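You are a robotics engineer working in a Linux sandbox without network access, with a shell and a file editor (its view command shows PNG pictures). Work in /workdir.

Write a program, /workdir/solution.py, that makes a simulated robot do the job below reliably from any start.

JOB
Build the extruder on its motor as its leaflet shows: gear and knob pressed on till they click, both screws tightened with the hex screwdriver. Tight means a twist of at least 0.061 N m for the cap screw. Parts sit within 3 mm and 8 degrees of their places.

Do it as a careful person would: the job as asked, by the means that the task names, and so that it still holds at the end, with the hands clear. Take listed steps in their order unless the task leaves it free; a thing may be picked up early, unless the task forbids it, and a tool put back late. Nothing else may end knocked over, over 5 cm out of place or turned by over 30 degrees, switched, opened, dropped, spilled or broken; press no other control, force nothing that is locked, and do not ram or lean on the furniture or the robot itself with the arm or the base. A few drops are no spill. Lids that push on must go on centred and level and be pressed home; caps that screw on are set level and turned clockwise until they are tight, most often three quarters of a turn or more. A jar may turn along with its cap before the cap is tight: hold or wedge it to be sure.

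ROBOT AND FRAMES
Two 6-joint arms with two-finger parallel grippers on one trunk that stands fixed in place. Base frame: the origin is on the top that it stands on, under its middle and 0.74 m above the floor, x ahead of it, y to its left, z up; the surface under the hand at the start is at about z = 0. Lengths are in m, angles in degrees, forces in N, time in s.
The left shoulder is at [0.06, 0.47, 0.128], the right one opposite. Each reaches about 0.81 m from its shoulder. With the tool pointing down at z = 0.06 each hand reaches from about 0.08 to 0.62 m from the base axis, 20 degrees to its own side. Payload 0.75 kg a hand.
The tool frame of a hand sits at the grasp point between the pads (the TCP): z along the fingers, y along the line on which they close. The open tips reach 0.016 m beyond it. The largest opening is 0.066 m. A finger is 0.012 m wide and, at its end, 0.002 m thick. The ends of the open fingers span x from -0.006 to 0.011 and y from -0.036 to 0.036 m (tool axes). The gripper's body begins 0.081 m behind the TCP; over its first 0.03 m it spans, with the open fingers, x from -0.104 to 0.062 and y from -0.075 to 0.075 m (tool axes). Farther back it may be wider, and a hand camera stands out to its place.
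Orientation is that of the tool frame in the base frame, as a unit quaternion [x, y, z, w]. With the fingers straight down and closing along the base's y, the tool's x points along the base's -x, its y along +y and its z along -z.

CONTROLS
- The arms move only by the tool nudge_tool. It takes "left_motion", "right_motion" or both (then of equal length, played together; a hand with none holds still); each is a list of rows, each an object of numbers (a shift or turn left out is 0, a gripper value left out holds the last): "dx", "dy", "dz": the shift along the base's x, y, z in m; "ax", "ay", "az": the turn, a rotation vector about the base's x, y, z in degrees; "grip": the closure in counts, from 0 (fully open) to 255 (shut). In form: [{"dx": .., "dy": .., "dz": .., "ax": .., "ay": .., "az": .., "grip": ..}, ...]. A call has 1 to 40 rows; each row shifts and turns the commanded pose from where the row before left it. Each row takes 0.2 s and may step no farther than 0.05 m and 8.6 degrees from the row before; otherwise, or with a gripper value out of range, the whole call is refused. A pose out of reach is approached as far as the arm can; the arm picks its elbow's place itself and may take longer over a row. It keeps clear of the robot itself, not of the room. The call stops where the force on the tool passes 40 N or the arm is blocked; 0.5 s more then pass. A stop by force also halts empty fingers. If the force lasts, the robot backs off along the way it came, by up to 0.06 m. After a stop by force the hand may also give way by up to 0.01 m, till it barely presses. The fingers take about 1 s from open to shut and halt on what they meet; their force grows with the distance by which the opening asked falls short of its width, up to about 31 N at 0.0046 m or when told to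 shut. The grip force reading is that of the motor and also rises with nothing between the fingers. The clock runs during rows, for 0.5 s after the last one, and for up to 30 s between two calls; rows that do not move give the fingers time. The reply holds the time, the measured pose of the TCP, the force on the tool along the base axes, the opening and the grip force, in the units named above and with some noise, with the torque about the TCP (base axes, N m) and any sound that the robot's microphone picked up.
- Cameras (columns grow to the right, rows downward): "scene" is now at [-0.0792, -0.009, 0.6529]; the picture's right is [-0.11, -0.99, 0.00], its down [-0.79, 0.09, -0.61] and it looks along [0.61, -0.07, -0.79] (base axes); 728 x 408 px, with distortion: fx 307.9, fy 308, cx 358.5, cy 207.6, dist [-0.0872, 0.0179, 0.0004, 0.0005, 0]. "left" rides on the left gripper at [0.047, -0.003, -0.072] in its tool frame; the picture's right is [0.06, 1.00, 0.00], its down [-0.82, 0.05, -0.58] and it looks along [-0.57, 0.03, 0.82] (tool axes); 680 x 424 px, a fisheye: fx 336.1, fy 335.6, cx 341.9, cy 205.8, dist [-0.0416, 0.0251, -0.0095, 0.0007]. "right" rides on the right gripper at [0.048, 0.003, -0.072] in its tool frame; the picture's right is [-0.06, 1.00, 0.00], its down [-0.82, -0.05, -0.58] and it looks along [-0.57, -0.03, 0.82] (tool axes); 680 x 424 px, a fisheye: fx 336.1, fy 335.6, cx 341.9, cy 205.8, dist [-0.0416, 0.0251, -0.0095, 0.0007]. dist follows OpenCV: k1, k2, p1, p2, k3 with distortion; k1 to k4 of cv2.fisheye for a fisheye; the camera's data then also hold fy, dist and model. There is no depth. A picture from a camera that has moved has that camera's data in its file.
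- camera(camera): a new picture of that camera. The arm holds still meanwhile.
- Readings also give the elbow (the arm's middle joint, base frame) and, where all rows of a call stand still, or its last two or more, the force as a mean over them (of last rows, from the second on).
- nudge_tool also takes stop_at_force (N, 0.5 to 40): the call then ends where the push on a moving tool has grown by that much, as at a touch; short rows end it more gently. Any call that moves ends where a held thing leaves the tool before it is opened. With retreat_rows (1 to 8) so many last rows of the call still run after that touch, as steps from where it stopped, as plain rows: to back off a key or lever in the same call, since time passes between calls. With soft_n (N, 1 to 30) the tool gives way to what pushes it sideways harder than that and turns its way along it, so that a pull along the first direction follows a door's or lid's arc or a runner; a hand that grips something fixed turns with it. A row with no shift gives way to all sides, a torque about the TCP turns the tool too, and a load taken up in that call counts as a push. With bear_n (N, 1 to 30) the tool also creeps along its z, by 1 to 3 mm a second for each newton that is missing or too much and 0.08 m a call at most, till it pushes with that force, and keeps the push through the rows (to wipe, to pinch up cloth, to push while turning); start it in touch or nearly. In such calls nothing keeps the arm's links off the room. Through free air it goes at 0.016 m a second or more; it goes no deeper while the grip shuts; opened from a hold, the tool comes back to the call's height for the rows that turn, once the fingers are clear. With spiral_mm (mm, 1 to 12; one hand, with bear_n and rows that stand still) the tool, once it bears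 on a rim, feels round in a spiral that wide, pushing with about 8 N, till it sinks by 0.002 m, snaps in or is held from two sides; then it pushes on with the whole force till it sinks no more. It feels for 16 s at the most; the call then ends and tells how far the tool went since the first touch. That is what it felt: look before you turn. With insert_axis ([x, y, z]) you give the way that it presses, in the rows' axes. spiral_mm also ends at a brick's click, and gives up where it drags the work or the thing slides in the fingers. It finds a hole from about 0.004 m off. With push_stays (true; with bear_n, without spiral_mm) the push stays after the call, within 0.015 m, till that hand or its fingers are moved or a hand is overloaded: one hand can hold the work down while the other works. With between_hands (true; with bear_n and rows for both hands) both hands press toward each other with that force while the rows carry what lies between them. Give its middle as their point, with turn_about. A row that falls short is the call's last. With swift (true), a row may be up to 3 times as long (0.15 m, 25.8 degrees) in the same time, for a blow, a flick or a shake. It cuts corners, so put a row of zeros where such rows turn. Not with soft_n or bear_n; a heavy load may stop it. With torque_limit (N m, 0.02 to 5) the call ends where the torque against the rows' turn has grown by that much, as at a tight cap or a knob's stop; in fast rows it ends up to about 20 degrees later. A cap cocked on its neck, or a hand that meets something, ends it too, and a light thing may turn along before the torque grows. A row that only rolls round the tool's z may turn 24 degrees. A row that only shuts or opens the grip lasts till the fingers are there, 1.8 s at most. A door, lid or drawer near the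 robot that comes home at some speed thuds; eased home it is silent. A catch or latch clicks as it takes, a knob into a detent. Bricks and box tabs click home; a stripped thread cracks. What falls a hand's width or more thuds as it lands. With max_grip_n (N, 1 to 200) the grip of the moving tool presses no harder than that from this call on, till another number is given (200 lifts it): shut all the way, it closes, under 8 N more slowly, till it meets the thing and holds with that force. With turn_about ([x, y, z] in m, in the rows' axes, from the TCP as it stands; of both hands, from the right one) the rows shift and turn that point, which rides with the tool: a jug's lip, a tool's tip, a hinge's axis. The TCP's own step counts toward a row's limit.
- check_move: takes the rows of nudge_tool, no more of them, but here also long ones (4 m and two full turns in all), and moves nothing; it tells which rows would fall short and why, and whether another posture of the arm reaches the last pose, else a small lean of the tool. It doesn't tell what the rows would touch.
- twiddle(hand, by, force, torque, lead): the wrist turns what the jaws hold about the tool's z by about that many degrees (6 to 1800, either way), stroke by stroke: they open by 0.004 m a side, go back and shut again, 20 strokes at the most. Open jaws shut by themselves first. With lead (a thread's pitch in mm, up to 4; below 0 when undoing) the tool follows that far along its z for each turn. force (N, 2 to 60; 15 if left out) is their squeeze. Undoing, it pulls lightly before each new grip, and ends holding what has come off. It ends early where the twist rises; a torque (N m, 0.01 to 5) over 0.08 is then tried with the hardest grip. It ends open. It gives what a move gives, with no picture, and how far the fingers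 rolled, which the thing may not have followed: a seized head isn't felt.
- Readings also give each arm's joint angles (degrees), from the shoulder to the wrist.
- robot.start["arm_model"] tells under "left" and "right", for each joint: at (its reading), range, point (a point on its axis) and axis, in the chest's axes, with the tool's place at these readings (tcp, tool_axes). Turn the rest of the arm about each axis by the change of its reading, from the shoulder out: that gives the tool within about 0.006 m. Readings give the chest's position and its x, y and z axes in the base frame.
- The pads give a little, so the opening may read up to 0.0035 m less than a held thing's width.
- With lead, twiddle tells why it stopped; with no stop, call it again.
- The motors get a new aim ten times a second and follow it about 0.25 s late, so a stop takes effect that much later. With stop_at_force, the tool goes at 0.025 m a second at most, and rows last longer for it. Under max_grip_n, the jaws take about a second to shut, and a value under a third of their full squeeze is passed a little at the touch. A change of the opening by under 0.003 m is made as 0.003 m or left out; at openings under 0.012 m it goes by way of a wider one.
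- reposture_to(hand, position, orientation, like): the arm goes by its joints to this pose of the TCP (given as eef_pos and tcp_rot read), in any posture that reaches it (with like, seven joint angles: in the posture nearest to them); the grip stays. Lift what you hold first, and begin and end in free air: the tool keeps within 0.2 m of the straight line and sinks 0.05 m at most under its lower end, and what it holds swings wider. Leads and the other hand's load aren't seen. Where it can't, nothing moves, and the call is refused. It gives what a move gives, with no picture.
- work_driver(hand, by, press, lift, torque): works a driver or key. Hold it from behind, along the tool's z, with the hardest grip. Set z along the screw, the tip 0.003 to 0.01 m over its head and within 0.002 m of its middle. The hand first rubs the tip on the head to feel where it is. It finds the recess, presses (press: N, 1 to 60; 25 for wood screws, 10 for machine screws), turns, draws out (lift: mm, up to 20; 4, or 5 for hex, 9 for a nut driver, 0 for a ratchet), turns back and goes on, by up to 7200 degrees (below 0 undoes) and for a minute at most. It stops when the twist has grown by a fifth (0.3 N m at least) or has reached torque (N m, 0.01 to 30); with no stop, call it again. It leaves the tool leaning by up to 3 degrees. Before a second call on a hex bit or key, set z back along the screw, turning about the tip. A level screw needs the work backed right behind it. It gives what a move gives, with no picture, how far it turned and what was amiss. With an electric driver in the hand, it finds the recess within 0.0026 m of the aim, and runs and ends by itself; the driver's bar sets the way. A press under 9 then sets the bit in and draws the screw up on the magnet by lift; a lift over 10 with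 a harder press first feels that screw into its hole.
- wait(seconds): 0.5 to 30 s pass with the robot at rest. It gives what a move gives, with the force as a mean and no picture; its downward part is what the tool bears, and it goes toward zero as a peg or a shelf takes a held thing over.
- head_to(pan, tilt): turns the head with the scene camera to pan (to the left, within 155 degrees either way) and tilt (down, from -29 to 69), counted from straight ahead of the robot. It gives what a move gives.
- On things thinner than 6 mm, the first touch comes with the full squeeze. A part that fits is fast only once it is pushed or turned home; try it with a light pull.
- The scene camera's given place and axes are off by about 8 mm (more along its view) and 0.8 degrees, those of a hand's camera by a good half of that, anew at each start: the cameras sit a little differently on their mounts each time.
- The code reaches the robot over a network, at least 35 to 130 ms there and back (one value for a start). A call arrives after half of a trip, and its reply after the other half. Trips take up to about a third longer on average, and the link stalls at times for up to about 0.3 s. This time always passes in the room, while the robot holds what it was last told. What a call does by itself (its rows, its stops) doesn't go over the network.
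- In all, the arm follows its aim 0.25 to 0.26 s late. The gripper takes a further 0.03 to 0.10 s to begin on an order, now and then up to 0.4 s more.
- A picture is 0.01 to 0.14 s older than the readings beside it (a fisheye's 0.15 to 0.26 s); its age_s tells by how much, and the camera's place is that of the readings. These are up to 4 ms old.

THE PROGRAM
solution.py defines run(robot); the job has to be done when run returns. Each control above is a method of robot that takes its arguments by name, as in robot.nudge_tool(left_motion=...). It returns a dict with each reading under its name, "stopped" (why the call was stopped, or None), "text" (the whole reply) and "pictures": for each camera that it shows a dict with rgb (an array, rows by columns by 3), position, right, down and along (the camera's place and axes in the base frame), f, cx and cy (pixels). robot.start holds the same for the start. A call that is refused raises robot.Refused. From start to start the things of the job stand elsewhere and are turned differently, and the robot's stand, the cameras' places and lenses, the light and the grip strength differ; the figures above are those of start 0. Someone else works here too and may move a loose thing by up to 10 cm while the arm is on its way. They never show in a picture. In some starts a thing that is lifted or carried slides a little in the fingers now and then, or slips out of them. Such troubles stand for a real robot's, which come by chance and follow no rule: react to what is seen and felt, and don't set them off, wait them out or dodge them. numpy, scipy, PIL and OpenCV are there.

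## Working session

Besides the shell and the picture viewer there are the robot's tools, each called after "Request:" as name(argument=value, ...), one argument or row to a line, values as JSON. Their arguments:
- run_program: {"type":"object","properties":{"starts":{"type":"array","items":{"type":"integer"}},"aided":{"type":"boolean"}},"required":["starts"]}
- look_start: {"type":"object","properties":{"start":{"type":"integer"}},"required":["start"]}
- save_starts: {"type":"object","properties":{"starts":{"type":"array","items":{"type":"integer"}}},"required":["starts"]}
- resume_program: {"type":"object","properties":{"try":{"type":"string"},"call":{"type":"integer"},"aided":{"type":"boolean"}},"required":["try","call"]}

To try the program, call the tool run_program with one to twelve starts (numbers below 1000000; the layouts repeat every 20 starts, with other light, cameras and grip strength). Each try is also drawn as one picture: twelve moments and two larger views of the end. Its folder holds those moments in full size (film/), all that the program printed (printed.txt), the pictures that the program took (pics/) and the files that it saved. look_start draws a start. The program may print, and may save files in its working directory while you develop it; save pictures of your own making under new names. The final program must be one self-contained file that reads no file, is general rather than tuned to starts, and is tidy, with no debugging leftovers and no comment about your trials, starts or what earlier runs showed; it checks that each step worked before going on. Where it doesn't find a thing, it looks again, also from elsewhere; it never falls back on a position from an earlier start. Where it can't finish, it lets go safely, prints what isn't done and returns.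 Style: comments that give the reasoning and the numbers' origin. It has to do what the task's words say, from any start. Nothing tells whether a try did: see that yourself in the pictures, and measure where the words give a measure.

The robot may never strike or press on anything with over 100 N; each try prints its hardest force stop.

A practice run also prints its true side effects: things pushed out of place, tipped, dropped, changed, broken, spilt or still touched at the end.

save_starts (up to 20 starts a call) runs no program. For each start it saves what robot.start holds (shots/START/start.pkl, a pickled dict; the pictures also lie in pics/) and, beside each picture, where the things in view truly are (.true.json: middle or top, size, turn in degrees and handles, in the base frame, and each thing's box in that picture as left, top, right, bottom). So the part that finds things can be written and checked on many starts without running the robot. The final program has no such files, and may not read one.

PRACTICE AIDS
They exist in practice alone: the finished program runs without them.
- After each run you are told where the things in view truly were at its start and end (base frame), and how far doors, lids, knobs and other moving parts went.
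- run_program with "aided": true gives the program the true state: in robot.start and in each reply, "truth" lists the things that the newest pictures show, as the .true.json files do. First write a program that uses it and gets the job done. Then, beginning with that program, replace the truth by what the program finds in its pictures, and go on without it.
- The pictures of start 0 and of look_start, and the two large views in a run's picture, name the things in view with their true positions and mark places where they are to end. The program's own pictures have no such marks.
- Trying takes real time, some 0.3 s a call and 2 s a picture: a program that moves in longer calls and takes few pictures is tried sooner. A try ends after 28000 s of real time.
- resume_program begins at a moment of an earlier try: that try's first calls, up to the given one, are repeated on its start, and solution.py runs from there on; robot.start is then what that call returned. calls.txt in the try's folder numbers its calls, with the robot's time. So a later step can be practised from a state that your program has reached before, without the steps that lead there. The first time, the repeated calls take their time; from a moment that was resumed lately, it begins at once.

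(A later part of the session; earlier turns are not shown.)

```bash
cd /workdir; cat dev/lib.py dev/bundle.py dev/mot.py dev/base.py dev/masks.py
```

```text
import glob, json, pickle, sys, os, time
for f in sorted(glob.glob('/workdir/src/*.py')):
    exec(compile(open(f).read(), f, 'exec'))
np.set_printoptions(precision=2, suppress=True, linewidth=180)
def loadpic(path):
    path = path.replace('.png', '')
    d = json.load(open(path + '.json')); d['rgb'] = cv2.imread(path + '.png')[..., ::-1].copy(); return d
def runpics(run): return [f for f in sorted(glob.glob(f'/workdir/runs/{run}*/pics/*.png'), key=lambda f: int(os.path.basename(f).split('_')[0])) if not os.path.basename(f).startswith('000')]
def draw(v, items, k=3, size=None, gain=1.3, centre=None, others=()):
    pts = [v.outline(s, at, [o for o in list(items) + list(others) if o[1] is not at])[1] for s, at in items]
    allp = np.concatenate(pts) if pts else np.zeros((0, 2))
    c = centre if centre is not None else ((allp.min(0) + allp.max(0)) / 2 if len(allp) else v.centre)
    size = size or 480 // k
    o = np.round(np.array(c) - size / 2).astype(int)
    im = cv2.copyMakeBorder(v.rgb, 400, 400, 400, 400, cv2.BORDER_CONSTANT)[o[1] + 400:o[1] + 400 + size, o[0] + 400:o[0] + 400 + size]
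    im = cv2.resize((255 * (im / 255.) ** (1 / gain)).astype(np.uint8), None, fx=k, fy=k, interpolation=cv2.INTER_CUBIC)
    for p, col in zip(pts, [(0, 255, 0), (255, 0, 255), (0, 255, 255), (255, 255, 0), (255, 128, 0)] * 4):
        for q in p: cv2.circle(im, tuple(np.round(((q - o + 0.5) * k - 0.5) * 16).astype(int)), 14, col, -1, cv2.LINE_AA, 4)
    return np.ascontiguousarray(im[::-1, ::-1, ::-1] if v.fisheye else im[..., ::-1])
def label(im, s): cv2.putText(im, str(s), (4, 16), 0, 0.5, (0, 255, 255), 1, cv2.LINE_AA); return im
def grid(ims, cols, out='/workdir/dev/a.png'):
    ims = list(ims)
    while len(ims) % cols: ims.append(np.zeros_like(ims[0]))
    cv2.imwrite(out, np.vstack([np.hstack(ims[i:i + cols]) for i in range(0, len(ims), cols)]))
from lib import *
from scipy.spatial import cKDTree
def bundle(build, q0, views, locals0, lsig, qsig=None, spreads=(4,3,2,1.5,1,1,1), verbose=True):
    """build(q) -> model ; views: list of (View, fn(model, q, local6)-> [(shape, at)]) """
    names=list(q0); q=np.array([q0[k] for k in names],float); qa=q.copy(); L=[np.array(l,float) for l in locals0]
    qs=np.array([(qsig or {}).get(k,2.0) for k in names]); nq=len(q); off=np.cumsum([nq]+[len(l) for l in L])
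    for spread in spreads:
        qd=dict(zip(names,q)); m=build(qd)
        pert=[]
        for j in range(nq):
            qq=q.copy(); qq[j]+=0.03; qq=dict(zip(names,qq)); pert.append((build(qq),qq))
        H=np.zeros((off[-1],)*2); g=np.zeros(off[-1]); rms=[]
        for i,(v,fn) in enumerate(views):
            def out(m,qd,l,fast=False):
                items=fn(m,qd,l); o=[v.outline(s,at,[x for x in items if x[1] is not at]) for s,at in items]
                return np.concatenate([a[1] for a in o]),np.concatenate([a[2] for a in o])
            px,n=out(m,qd,L[i])
            if len(px)<5: rms.append((0,0)); continue
            d,c=v.nearest_edges(px,n,spread)
            def dist(m,qd,l):
                p2,n2=out(m,qd,l); dd,j=cKDTree(np.c_[p2,5*n2]).query(np.c_[px,5*n]); r=np.sum((p2[j]-px)*n2[j],1); return np.where(np.abs(r)<0.5,r,0)
            J=np.zeros((len(px),off[-1]))
            for j in range(nq): J[:,j]=dist(*pert[j],L[i])/0.03
            for j in range(len(L[i])): J[:,off[i]+j]=dist(m,qd,L[i]+0.02*np.eye(len(L[i]))[j])/0.02
            w=c/(1+(d/(0.7*spread))**2)**2
            H+=J.T@(J*w[:,None]); g+=J.T@(w*d); rms.append((round(float(np.sqrt(np.sum(w*d*d)/w.sum())),2),round(float(np.mean(c*np.exp(-.5*(d/.8)**2))),2)))
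        pr=np.r_[1/qs**2,np.concatenate([1/np.array(lsig[i] if isinstance(lsig,list) else lsig,float)**2 for i in range(len(L))])]
        aw=np.r_[q-qa,np.concatenate([l-l0 for l,l0 in zip(L,locals0)])]
        C=np.linalg.inv(H+np.diag(pr)); st=C@(g-pr*aw)*(1.3 if spread<2 else 1); q+=st[:nq]
        for i in range(len(L)): L[i]=L[i]+st[off[i]:off[i+1]]
    if verbose:
        print(' '.join(f'{k}={a:.2f}({b:.2f})' for k,a,b in zip(names,q,np.sqrt(np.diag(C))))); print(rms)
    return dict(zip(names,map(float,q))),L
from bundle import *
from masks import *
a=runpics('004'); b=runpics('005')
def build(q):
    h=q['h']
    return Shape(boxes=[(-q['bx'],q['bx'],-q['by'],q['by'],0,q['zb']),(-q['c'],q['c'],-q['cy'],q['cy'],q['zb'],q['zc']),(-q['t'],q['t'],-q['t'],q['t'],q['zu'],q['zt'])],
      posts=[(0,0,q['rS'],q['zt'],q['zS']),(h,-h,q['rP'],q['zt'],q['zP']),(0,0,27,q['zc']+3,q['zu']-1)][:2],
      rings=[(-h,s*h,q['rh'],q['zt']) for s in (1,-1)]+[(i*q['sx'],j*q['sy'],q['rs'],q['zb']+0.4) for i in (1,-1) for j in (1,-1)],spacing=1.2)
k=23.8/24.4
q0=dict(h=23.8,bx=42.87*k,by=56.5*k,zb=4,c=34.67*k,cy=34.67*k,zc=29.3,t=29.6*k,zu=53.4,zt=60.1,rS=3.5,zS=98.8,rP=2.8,zP=89.5,rh=2.2,sx=31.3*k,sy=46.7*k,rs=3.4)
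m=build(q0); CORE=Shape(boxes=[(-28,28,-28,28,29,53)])
CORE.points=CORE.points[:0];CORE.along=CORE.along[:0];CORE.one=CORE.one[:0];CORE.other=CORE.other[:0]
files=[(f,(285,-80)) for f in a[16:22]+[b[13]]]
for r,M in (('006_start2',(335,-30)),('006_start4',(285,-30)),('006_start6',(285,20)),('006_start1',(335,-80))):
    p=runpics(r); files+=[(p[i],M) for i in (1,2,3,4,6,9,16,17,18,19,21)]
views=[];ims=[];keep=[]
for f,M in files:
    v=dark_fingers(View(loadpic(f))); T=inverse(v.told)@upright(*M)
    starts=[T@upright(0,0,z,y) for z in (-10,0,10) for y in (-3,0,3)]
    ft=v.find(m,starts,(15,15,15,3,3,3),50)
    print(f[14:],round(ft.score,2),ft.count,twist_of(inverse(T)@ft.at))
    if ft.score>0.45: views.append((v,(lambda at:lambda m,q,l:(lambda T:[(m,T),(CORE,T.copy())])(at@twist(l)))(ft.at))); keep.append(f)
q,L=bundle(build,q0,views,[np.zeros(6)]*len(views),(5,5,5,2,2,2),dict(h=0.001),spreads=(2,1.5,1,1,1))
grid([draw(v,fn(build(q),q,l),2,250) for (v,fn),l in list(zip(views,L))[::5][:9]],3)
import numpy as np, cv2, pickle
from scipy.spatial.transform import Rotation as Rot
np.set_printoptions(precision=4, suppress=True, linewidth=160)
DOWN = np.diag([-1.0, 1.0, -1.0])
def Rz(a): return Rot.from_euler('z', a, degrees=True).as_matrix()
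def Ry(a): return Rot.from_euler('y', a, degrees=True).as_matrix()
def Rx(a): return Rot.from_euler('x', a, degrees=True).as_matrix()
class Arm:
    def __init__(s, robot, hand):
        s.r, s.h = robot, hand
        s.last = robot.start
        s.cp, s.cR = s.pos(), s.rot()
    def pos(s): return np.array(s.last[s.h + '_eef_pos'], float)
    def rot(s): return Rot.from_quat(s.last[s.h + '_tcp_rot']).as_matrix()
    def rows(s, p, R, step=0.04, astep=8.0, grip=None):
        d = np.array(p) - s.cp
        w = Rot.from_matrix(R @ s.cR.T).as_rotvec(degrees=True)
        n = max(1, int(np.ceil(np.linalg.norm(d) / step)), int(np.ceil(np.linalg.norm(w) / astep)))
        row = dict(zip(('dx','dy','dz','ax','ay','az'), map(float, np.r_[d / n, w / n])))
        if grip is not None: row['grip'] = grip
        return [dict(row) for _ in range(n)]
    def go(s, p, R=None, step=0.04, astep=8.0, grip=None, **kw):
        R = s.cR if R is None else R
        s.last = s.r.nudge_tool(**{s.h + '_motion': s.rows(p, R, step, astep, grip)}, **kw)
        s.cp, s.cR = np.array(p, float), R
        e = Rot.from_matrix(s.rot() @ R.T).as_rotvec(degrees=True)
        print(s.h, 'go', s.cp, 'err mm', (s.pos() - s.cp) * 1e3, 'deg', e, 'F', s.last[s.h + '_wrist_force'], s.last['stopped'], 't', s.last['time'], list(s.last['pictures']))
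        return s.last
SH = {'left': np.array([0.06, 0.47, 0.128]), 'right': np.array([0.06, -0.47, 0.128])}
def reach(hand, p, R): return np.linalg.norm(np.array(p) - 0.2 * R[:, 2] - SH[hand])
CAM = {'left': np.array([0.047, -0.003, -0.072]), 'right': np.array([0.048, 0.003, -0.072])}
def view(A, target, dist, yaw, pitch, up=0.0):
    """camera looks at target; pitch: tool tilt (negative: tip forward)"""
    R = Rz(yaw) @ Ry(pitch) @ DOWN
    a = np.radians(35 - up)
    al = R @ np.array([-np.sin(a), 0, np.cos(a)])
    p = np.array(target) - dist * al - R @ CAM[A.h]
    if reach(A.h, p, R) > 0.598: print('too far', p); return None
    A.go(p, R)
    A.r.wait(seconds=0.5)
    return A.r.camera(camera=A.h)
def fk(hand, th):
    az, a, b, r, p, w = th
    R1 = Rz(az); R2 = R1 @ Ry(a); R3 = R2 @ Ry(b); R = R3 @ Rz(r) @ Ry(p) @ Rz(w)
    return SH[hand] + R2 @ [0.06, 0, 0.3] + R3 @ [0, 0, 0.3] + 0.1997 * R[:, 2], R
def ik(hand, pos, R):
    d = np.array(pos) - 0.1997 * R[:, 2] - SH[hand]
    az = np.degrees(np.arctan2(d[1], d[0])); h = np.hypot(d[0], d[1]); D = np.linalg.norm(d)
    l1, l2 = np.hypot(0.06, 0.3), 0.3
    bend = np.arccos(np.clip((D * D - l1 * l1 - l2 * l2) / (2 * l1 * l2), -1, 1))
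    up = np.arctan2(h, d[2]) - np.arctan2(l2 * np.sin(bend), l1 + l2 * np.cos(bend))
    k = np.degrees(np.arctan2(0.06, 0.3))
    a, b = np.degrees(up) - k, np.degrees(bend) + k
    r, p, w = Rot.from_matrix((Rz(az) @ Ry(a + b)).T @ R).as_euler('ZYZ', degrees=True)
    return np.array([az, a, b, r, p, w])
class Rec:
    def __init__(s, robot): s.r, s.log = robot, []; s.start = robot.start; s.Refused = robot.Refused
    def __getattr__(s, n):
        def f(**kw):
            r = getattr(s.r, n)(**kw); s.log.append((n, kw, r)); return r
        return f
    def save(s): pickle.dump((s.start, s.log), open('log.pkl', 'wb'))
from lib import *
def dark_fingers(v):
    """mask open fingers by darkness connected to the picture's bottom"""
    g=cv2.GaussianBlur(v.rgb.max(2),(0,0),1.5)
    m=np.zeros(g.shape,np.uint8)
    for pts in ([(0,0),(185,0),(260,250),(250,310),(0,245)],[(679,0),(460,0),(420,250),(430,305),(679,235)]):
        cv2.fillPoly(m,[np.array([(679-a,423-b) for a,b in pts])],1)
    d=cv2.dilate(((g<75)&(m>0)).astype(np.uint8),np.ones((7,7),np.uint8))
    v.free[d>0]=0; return v
```

View /workdir/start0/pics/000_scene.png

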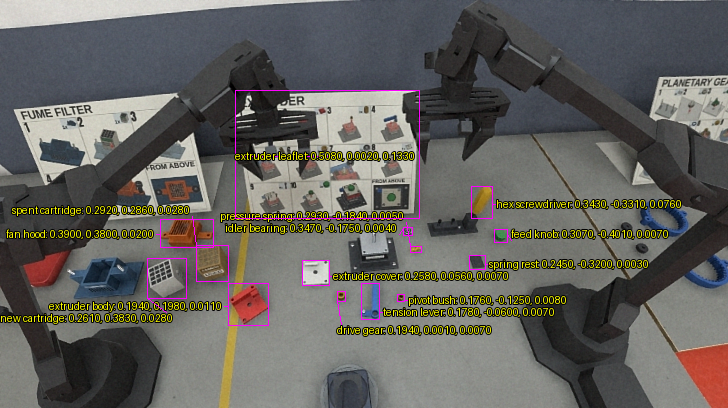

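```bash
cd /workdir; cat dev/mont.py dev/zoom.py dev/fing4.py; cat solution.py | tail -45; cat shots/0/pics/*scene.true.json | head -c 3500; ls runs/004_start0 runs/004_start0/pics | head -80
```

```text
import cv2,numpy as np,glob,sys,os
# usage: mont.py run cols flip idx...
run,cols,flip=sys.argv[1],int(sys.argv[2]),int(sys.argv[3])
fs=[f for f in sorted(glob.glob(f'runs/{run}*/pics/*.png')) if not os.path.basename(f).startswith('000')]
idx=[]
for a in sys.argv[4:]:
    if ':' in a: i,j=map(int,a.split(':')); idx+=list(range(i,j))
    else: idx.append(int(a))
ims=[]
for i in idx:
    if i>=len(fs): continue
    im=cv2.imread(fs[i]); im=cv2.resize(im,(680,424))
    if flip and 'scene' not in fs[i]: im=im[::-1,::-1].copy()
    cv2.putText(im,f'{i} '+os.path.basename(fs[i]),(5,20),0,0.6,(0,255,255),2); ims.append(im)
while len(ims)%cols: ims.append(np.zeros_like(ims[0]))
cv2.imwrite('dev/a.png',np.vstack([np.hstack(ims[i:i+cols]) for i in range(0,len(ims),cols)]))
print(len(fs))
import cv2,numpy as np,sys,glob
def crop(f,u,v,w=60,h=60,k=5,flip=True,gain=1.0):
    im=cv2.imread(f)
    if flip: im=im[::-1,::-1]
    im=cv2.copyMakeBorder(im,200,200,200,200,cv2.BORDER_CONSTANT)
    c=im[v-h+200:v+h+200,u-w+200:u+w+200]
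    c=(255*(c/255.)**(1/gain)).astype(np.uint8)
    return cv2.resize(c,None,fx=k,fy=k,interpolation=cv2.INTER_CUBIC)
def grid(ims,cols,out='dev/a.png'):
    ims=list(ims)
    while len(ims)%cols: ims.append(np.zeros_like(ims[0]))
    cv2.imwrite(out,np.vstack([np.hstack(ims[i:i+cols]) for i in range(0,len(ims),cols)]))
from lib import *
from fing import told_mount
q=dict(ax=0.79,ay=-0.16,az=13.60,bx=10.56,by=-0.02,bz=13.99,t=1.5,cx=-18.82,cy=5.37,dx=17.5,dy=16.24)
def fingers(w):
    L=[]
    for s in (1,-1):
        f=lambda x,y,z:np.array([x,s*(y+w/2),z])
        A=f(q['ax'],q['ay'],q['az']);B=f(q['bx'],q['by'],q['bz']);B2=B+[0,s*1.5,0];C=f(q['cx'],q['cy'],-40);D=f(q['dx'],q['dy'],-20)
        L+=[(A,C),(A+(B-A)*.1,A+(B-A)*.9),(B2,D)]
    return Shape(lines=L,spacing=0.7)
F=fingers(66); out={'left':[],'right':[]}
for h in ('left','right'):
  Ms=np.array([twist_of(told_mount(pickle.load(open(f'../shots/{s}/start.pkl','rb')),h)) for s in range(20)]).mean(0); M=twist(Ms)
  for s in range(20):
    st=pickle.load(open(f'../shots/{s}/start.pkl','rb')); v=View(st['pictures'][h]); t=time.time()
    f=v.find(F,[inverse(M)@pose((0,0,d)) for d in (-4,0,4)],(4,4,4,.7,.7,.7),30)
    e=twist_of(M@f.at); out[h].append(e); print(h,s,e,round(f.score,2),round(time.time()-t,2),np.sqrt(np.diag(np.linalg.inv(f.information+np.diag(1/np.square((4,4,4,.7,.7,.7)))))) if s==0 else '')
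  print(np.mean(out[h],0),np.std(out[h],0))
    k = np.degrees(np.arctan2(0.06, 0.3))
    a, b = np.degrees(up) - k, np.degrees(bend) + k
    r, p, w = Rot.from_matrix((Rz(az) @ Ry(a + b)).T @ R).as_euler('ZYZ', degrees=True)
    return np.array([az, a, b, r, p, w])
class Rec:
    def __init__(s, robot): s.r, s.log = robot, []; s.start = robot.start; s.Refused = robot.Refused
    def __getattr__(s, n):
        def f(**kw):
            r = getattr(s.r, n)(**kw); s.log.append((n, kw, r)); return r
        return f
    def save(s): pickle.dump((s.start, s.log), open('log.pkl', 'wb'))
import time
def run(robot0):
    robot = Rec(robot0)
    L, R = Arm(robot, 'left'), Arm(robot, 'right')
    sc = [t['centre'] for t in robot.start['truth'] if t['name'] == 'hex screwdriver'][0]
    M = np.array([round((sc[0] - 0.058 - 0.035) / 0.05) * 0.05 + 0.035, round((sc[1] + 0.251 - 0.02) / 0.05) * 0.05 + 0.02, 0.06])
    print('motor', M)
    rng = np.random.default_rng(0)
    home = {'left': [0.2, 0.33, 0.3], 'right': [0.2, -0.33, 0.3]}
    L.go(home['left'], DOWN); R.go(home['right'], DOWN)
    t0 = time.time()
    for A, s in ((R, 1), (L, -1)):
        for (dx, dy, z, yaw, pitch) in ((-0.03, -0.02, 0.2, 0, 0), (0, -0.02, 0.14, 90, 0), (0, -0.1, 0.14, 90, -20), (-0.08, -0.08, 0.13, 45, -25), (-0.12, 0, 0.13, 0, -25), (-0.15, -0.15, 0.2, 45, -15),
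                                    (0.03, -0.06, 0.16, 140, 0), (0.0, -0.2, 0.22, 90, -10), (0.0, -0.02, 0.2, -60, 0), (0.0, -0.02, 0.14, 20, 0)):
            p = np.array([M[0] + dx, M[1] + s * dy, z]); Rm = Rz(s * yaw) @ Ry(pitch) @ DOWN
            while reach(A.h, p, Rm) > 0.595: p[:2] += 0.01 * (SH[A.h][:2] - p[:2]) / np.linalg.norm(SH[A.h][:2] - p[:2])
            A.go(p, Rm)
            robot.camera(camera=A.h)
        # small steps
        p0, R0 = A.cp.copy(), A.cR.copy()
        p0[:2] += 0.025 * (SH[A.h][:2] - p0[:2]) / np.linalg.norm(SH[A.h][:2] - p0[:2])
        A.go(p0, R0)
        if A is R:
            for ax in range(3):
                for d in [2] * 5 + [-2] * 10 + [2] * 5:
                    A.go(A.cp + np.eye(3)[ax] * d / 1e3)
            for _ in range(3): robot.wait(seconds=1.0)
            for i in range(20):
                A.go(p0 + rng.normal(size=3) * 0.004, Rot.from_rotvec(rng.normal(size=3) * 1.0, degrees=True).as_matrix() @ R0)
                if i % 4 == 0: robot.camera(camera=A.h)
        A.go(A.cp + [0, 0, 0.08])
        A.go(home[A.h], DOWN)
    print('real', time.time() - t0)
    robot.save()
{"time_s": 0.0, "things": [{"name": "extruder body", "centre": [0.194, 0.198, 0.011], "size": [0.059, 0.059, 0.022], "yaw": 122.0, "tilt": 0, "foot_top_z": [0.0, 0.022], "box": [228, 283, 268, 325]}, {"name": "pivot bush", "centre": [0.176, -0.125, 0.008], "size": [0.011, 0.011, 0.016], "yaw": -98.0, "tilt": 0, "foot_top_z": [0.0, 0.016], "box": [397, 294, 404, 301]}, {"name": "tension lever", "centre": [0.178, -0.06, 0.007], "size": [0.075, 0.038, 0.014], "yaw": 172.0, "tilt": 0, "foot_top_z": [0.0, 0.014], "box": [361, 283, 379, 319]}, {"name": "idler bearing", "centre": [0.347, -0.175, 0.004], "size": [0.022, 0.022, 0.007], "yaw": 35.0, "tilt":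 0, "foot_top_z": [0.0, 0.007], "box": [403, 227, 412, 235]}, {"name": "extruder cover", "centre": [0.258, 0.056, 0.007], "size": [0.059, 0.059, 0.014], "yaw": -93.0, "tilt": 0, "foot_top_z": [0.0, 0.014], "box": [302, 260, 329, 285]}, {"name": "pressure spring", "centre": [0.293, -0.184, 0.005], "size": [0.011, 0.023, 0.011], "yaw": 12.0, "tilt": 0, "foot_top_z": [0.0, 0.011], "box": [410, 246, 421, 252]}, {"name": "cap screw", "centre": [0.345, -0.25, 0.022], "size": [0.008, 0.008, 0.035], "yaw": 90.0, "tilt": 0, "foot_top_z": [0.004, 0.039]}, {"name": "cap screw", "centre": [0.345, -0.284, 0.022], "size": [0.008, 0.008, 0.035], "yaw": 90.0, "tilt": 0, "foot_top_z": [0.004, 0.039]}, {"name": "drive gear", "centre": [0.194, 0.001, 0.007], "size": [0.018, 0.018, 0.014], "yaw": -158.0, "tilt": 0, "foot_top_z": [0.0, 0.014], "box": [337, 291, 345, 301]}, {"name": "feed knob", "centre": [0.307, -0.401, 0.007], "size": [0.028, 0.028, 0.014], "yaw": 174.0, "tilt": 0, "foot_top_z": [0.0, 0.014], "box": [494, 229, 507, 242]}, {"name": "hex screwdriver", "centre": [0.343, -0.331, 0.076], "size": [0.028, 0.024, 0.143], "yaw": -90.0, "tilt": 2, "foot_top_z": [0.003, 0.148], "box": [471, 186, 492, 218]}, {"name": "extruder leaflet", "centre": [0.508, 0.002, 0.133], "size": [0.42, 0.193, 0.265], "yaw": -94.0, "tilt": 0, "foot_top_z": [0.0, 0.265], "box": [235, 90, 419, 218]}, {"name": "spent cartridge", "centre": [0.292, 0.286, 0.028], "size": [0.05, 0.054, 0.056], "yaw": -78.0, "tilt": 0, "foot_top_z": [0.0, 0.056], "box": [196, 245, 228, 281]}, {"name": "spring rest", "centre": [0.245, -0.32, 0.003], "size": [0.028, 0.032, 0.005], "yaw": -90.0, "tilt": 0, "foot_top_z": [0.0, 0.005], "box": [469, 255, 485, 269]}, {"name": "fan hood", "centre": [0.39, 0.38, 0.02], "size": [0.134, 0.062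, 0.04], "yaw": -96.0, "tilt": 0, "foot_top_z": [0.0, 0.04], "box": [160, 219, 213, 247]}, {"name": "new cartridge", "centre": [0.261, 0.383, 0.028], "size": [0.05, 0.054, 0.056], "yaw": -155.0, "tilt": 0, "foot_top_z": [0.0, 0.056], "box": [147, 258, 186, 298]}]}runs/004_start0:
calls.txt
film
film.png
pics
printed.txt
solution.py

runs/004_start0/pics:
000_left.json
000_left.png
000_right.json
000_right.png
000_scene.json
000_scene.png
004_left.json
004_left.png
008_left.json
008_left.png
011_left.json
011_left.png
015_left.json
015_left.png
018_left.json
018_left.png
022_left.json
022_left.png
029_left.json
029_left.png
034_left.json
034_left.png
039_left.json
039_left.png
043_left.json
043_left.png
048_left.json
048_left.png
054_left.json
054_left.png
059_left.json
059_left.png
064_left.json
064_left.png
069_left.json
069_left.png
074_left.json
074_left.png
082_right.json
082_right.png
087_right.json
087_right.png
092_right.json
092_right.png
096_right.json
096_right.png
101_right.json
101_right.png
107_right.json
107_right.png
112_right.json
112_right.png
117_right.json
117_right.png
122_right.json
122_right.png
126_right.json
126_right.png
131_scene.json
131_scene.png
```

```bash
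cd /workdir; python3 dev/mont.py 004 3 1 0:6; cp dev/a.png dev/b.png; python3 dev/mont.py 004 3 1 6:15; cp dev/a.png dev/c.png
```

```text
27
27
```

View /workdir/dev/b.png

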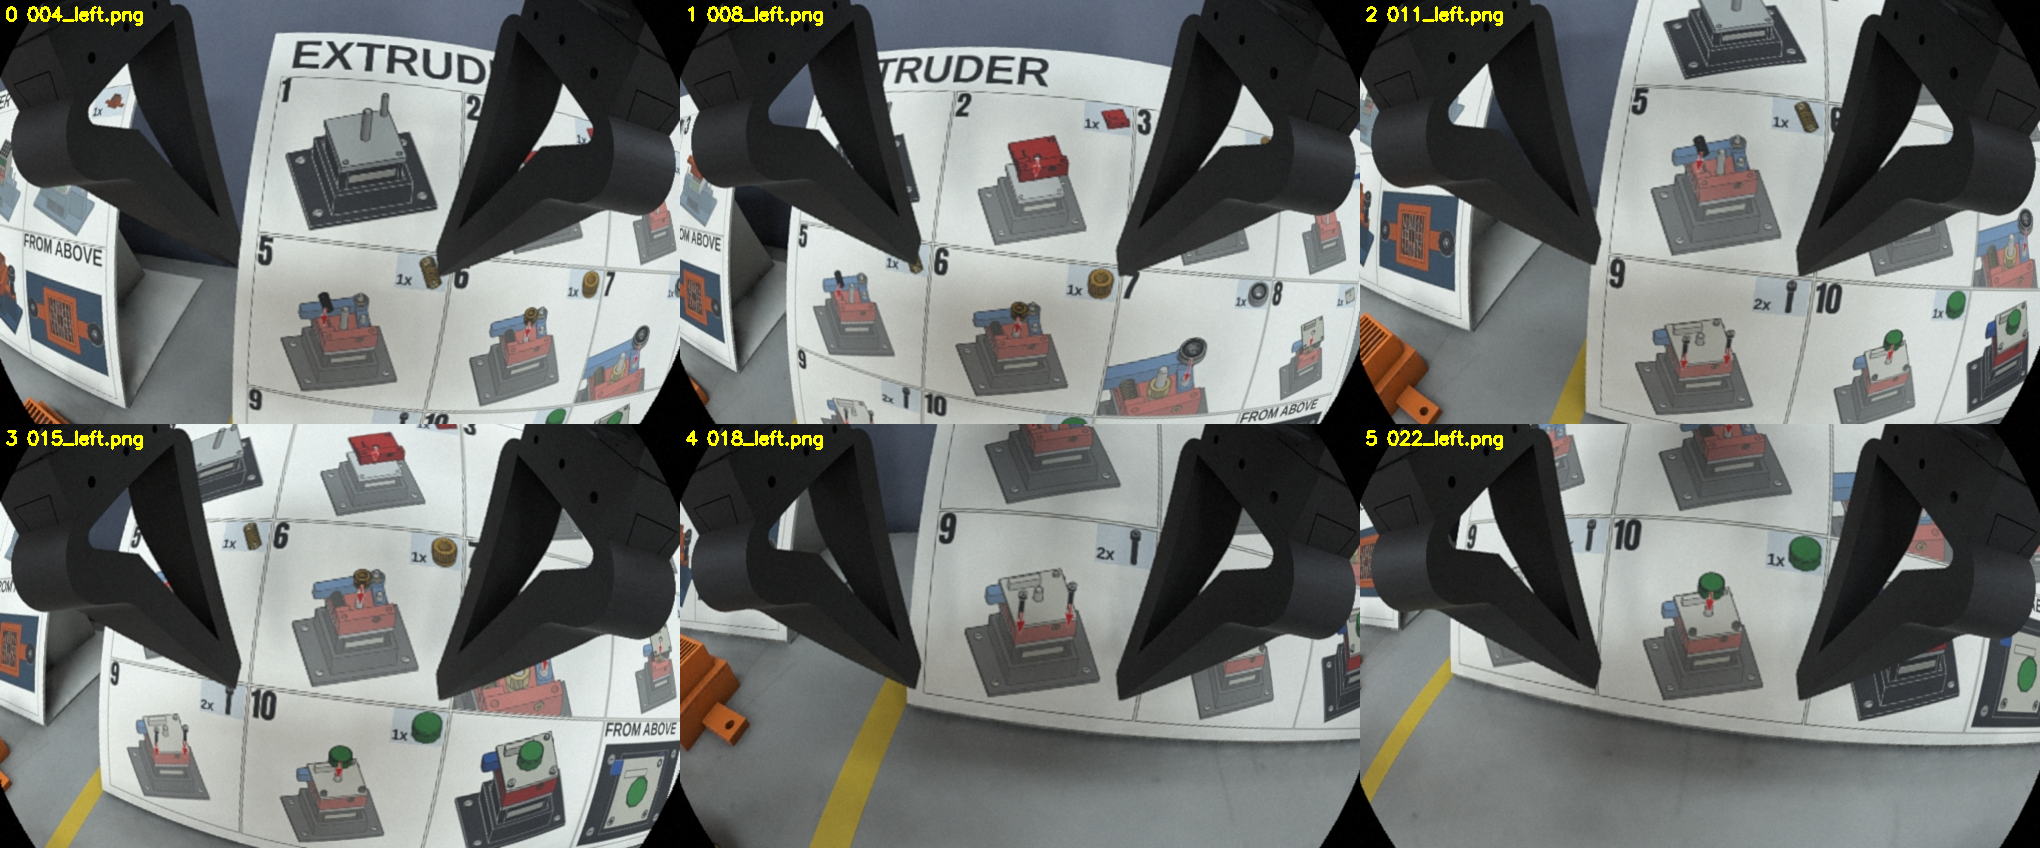

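View /workdir/dev/c.png

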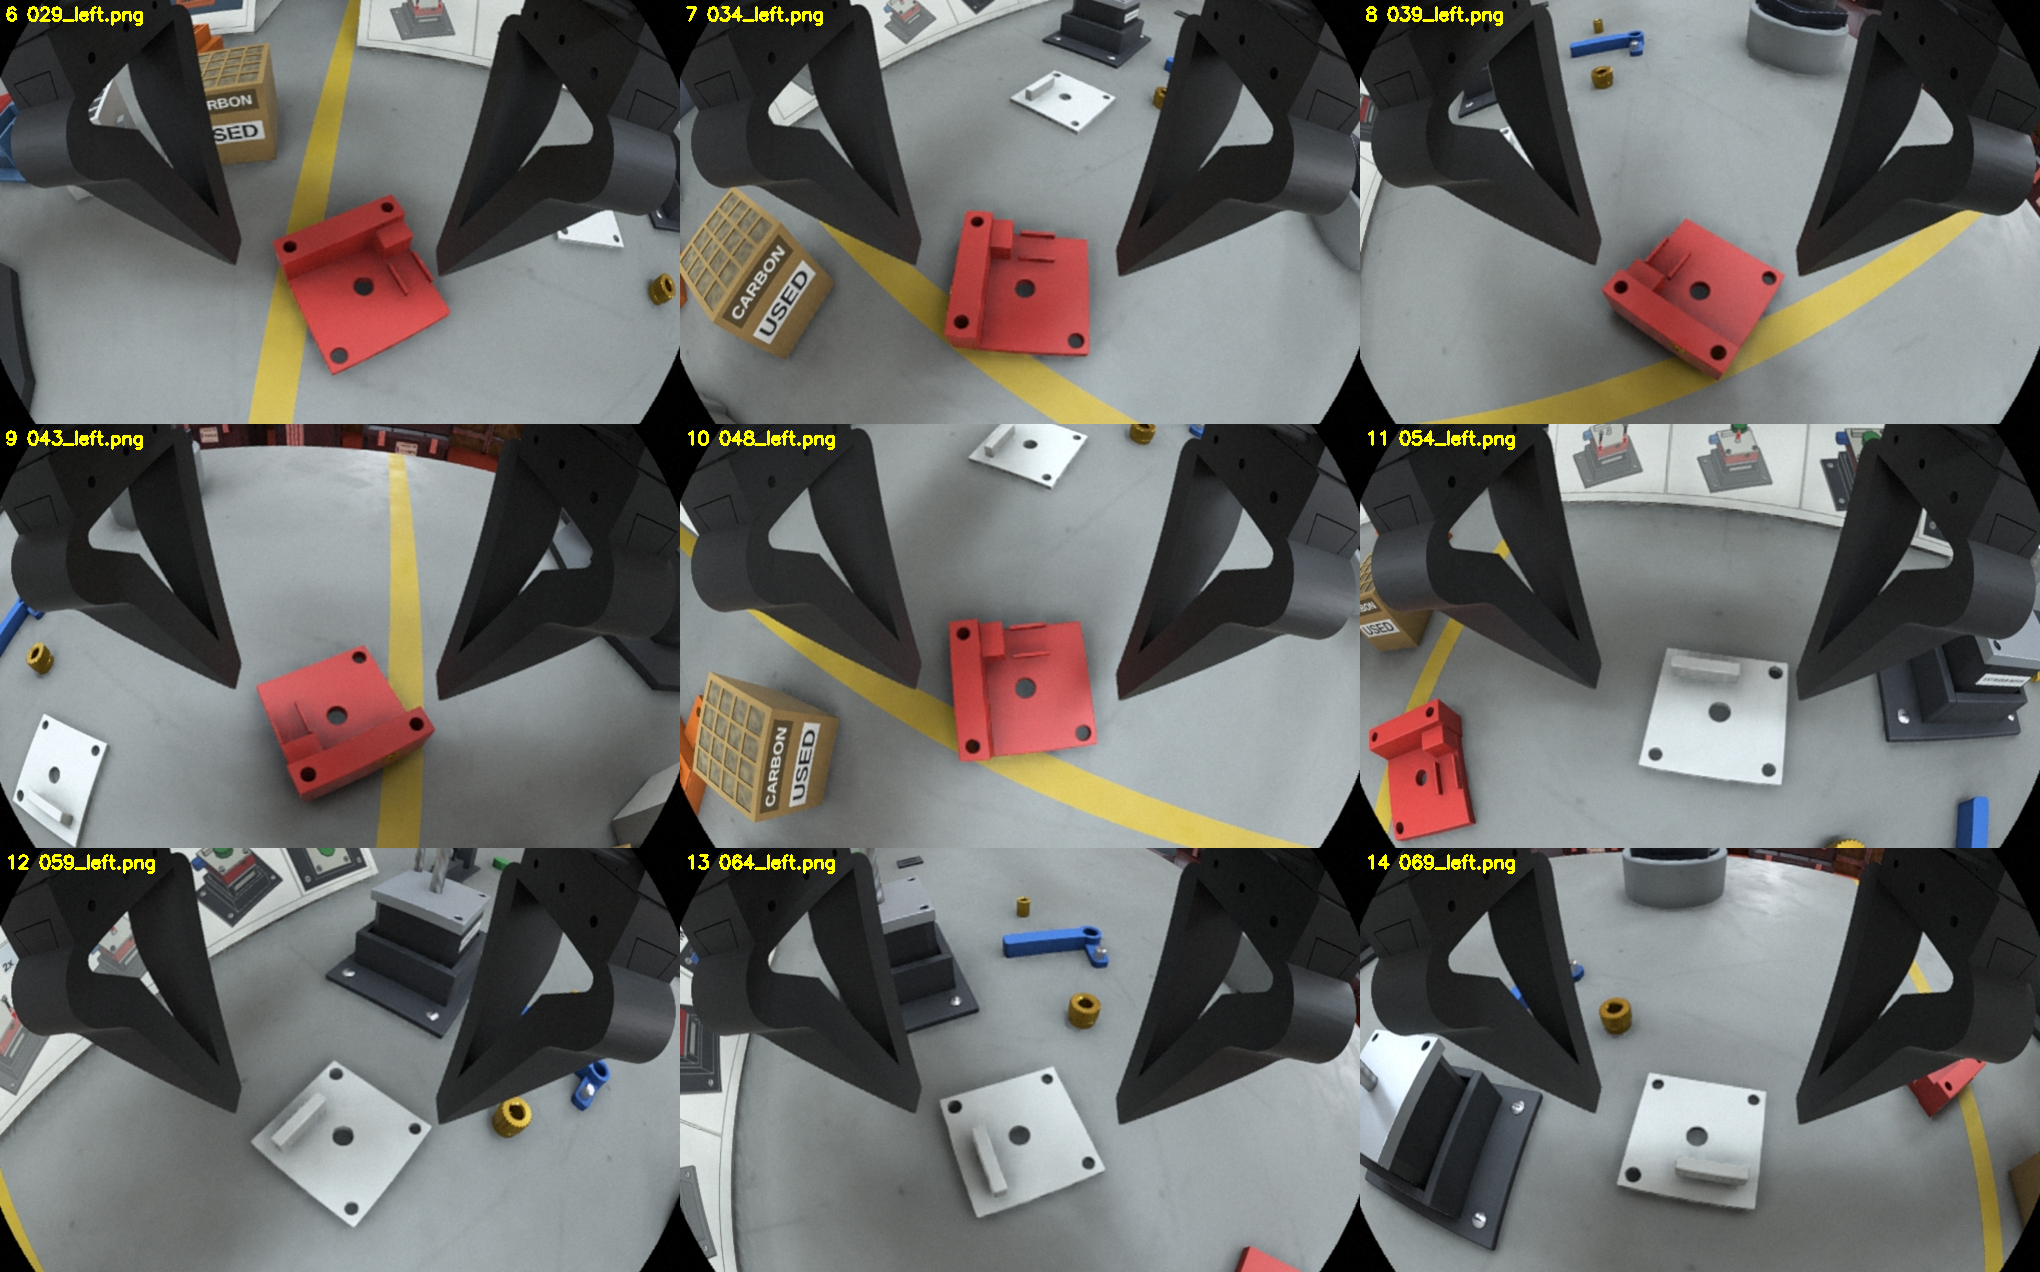

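```bash
cd /workdir; python3 dev/mont.py 004 3 1 20:26; cp dev/a.png dev/b.png; python3 dev/mont.py 005 3 1 0:12; cp dev/a.png dev/c.png
```

```text
27
23
```

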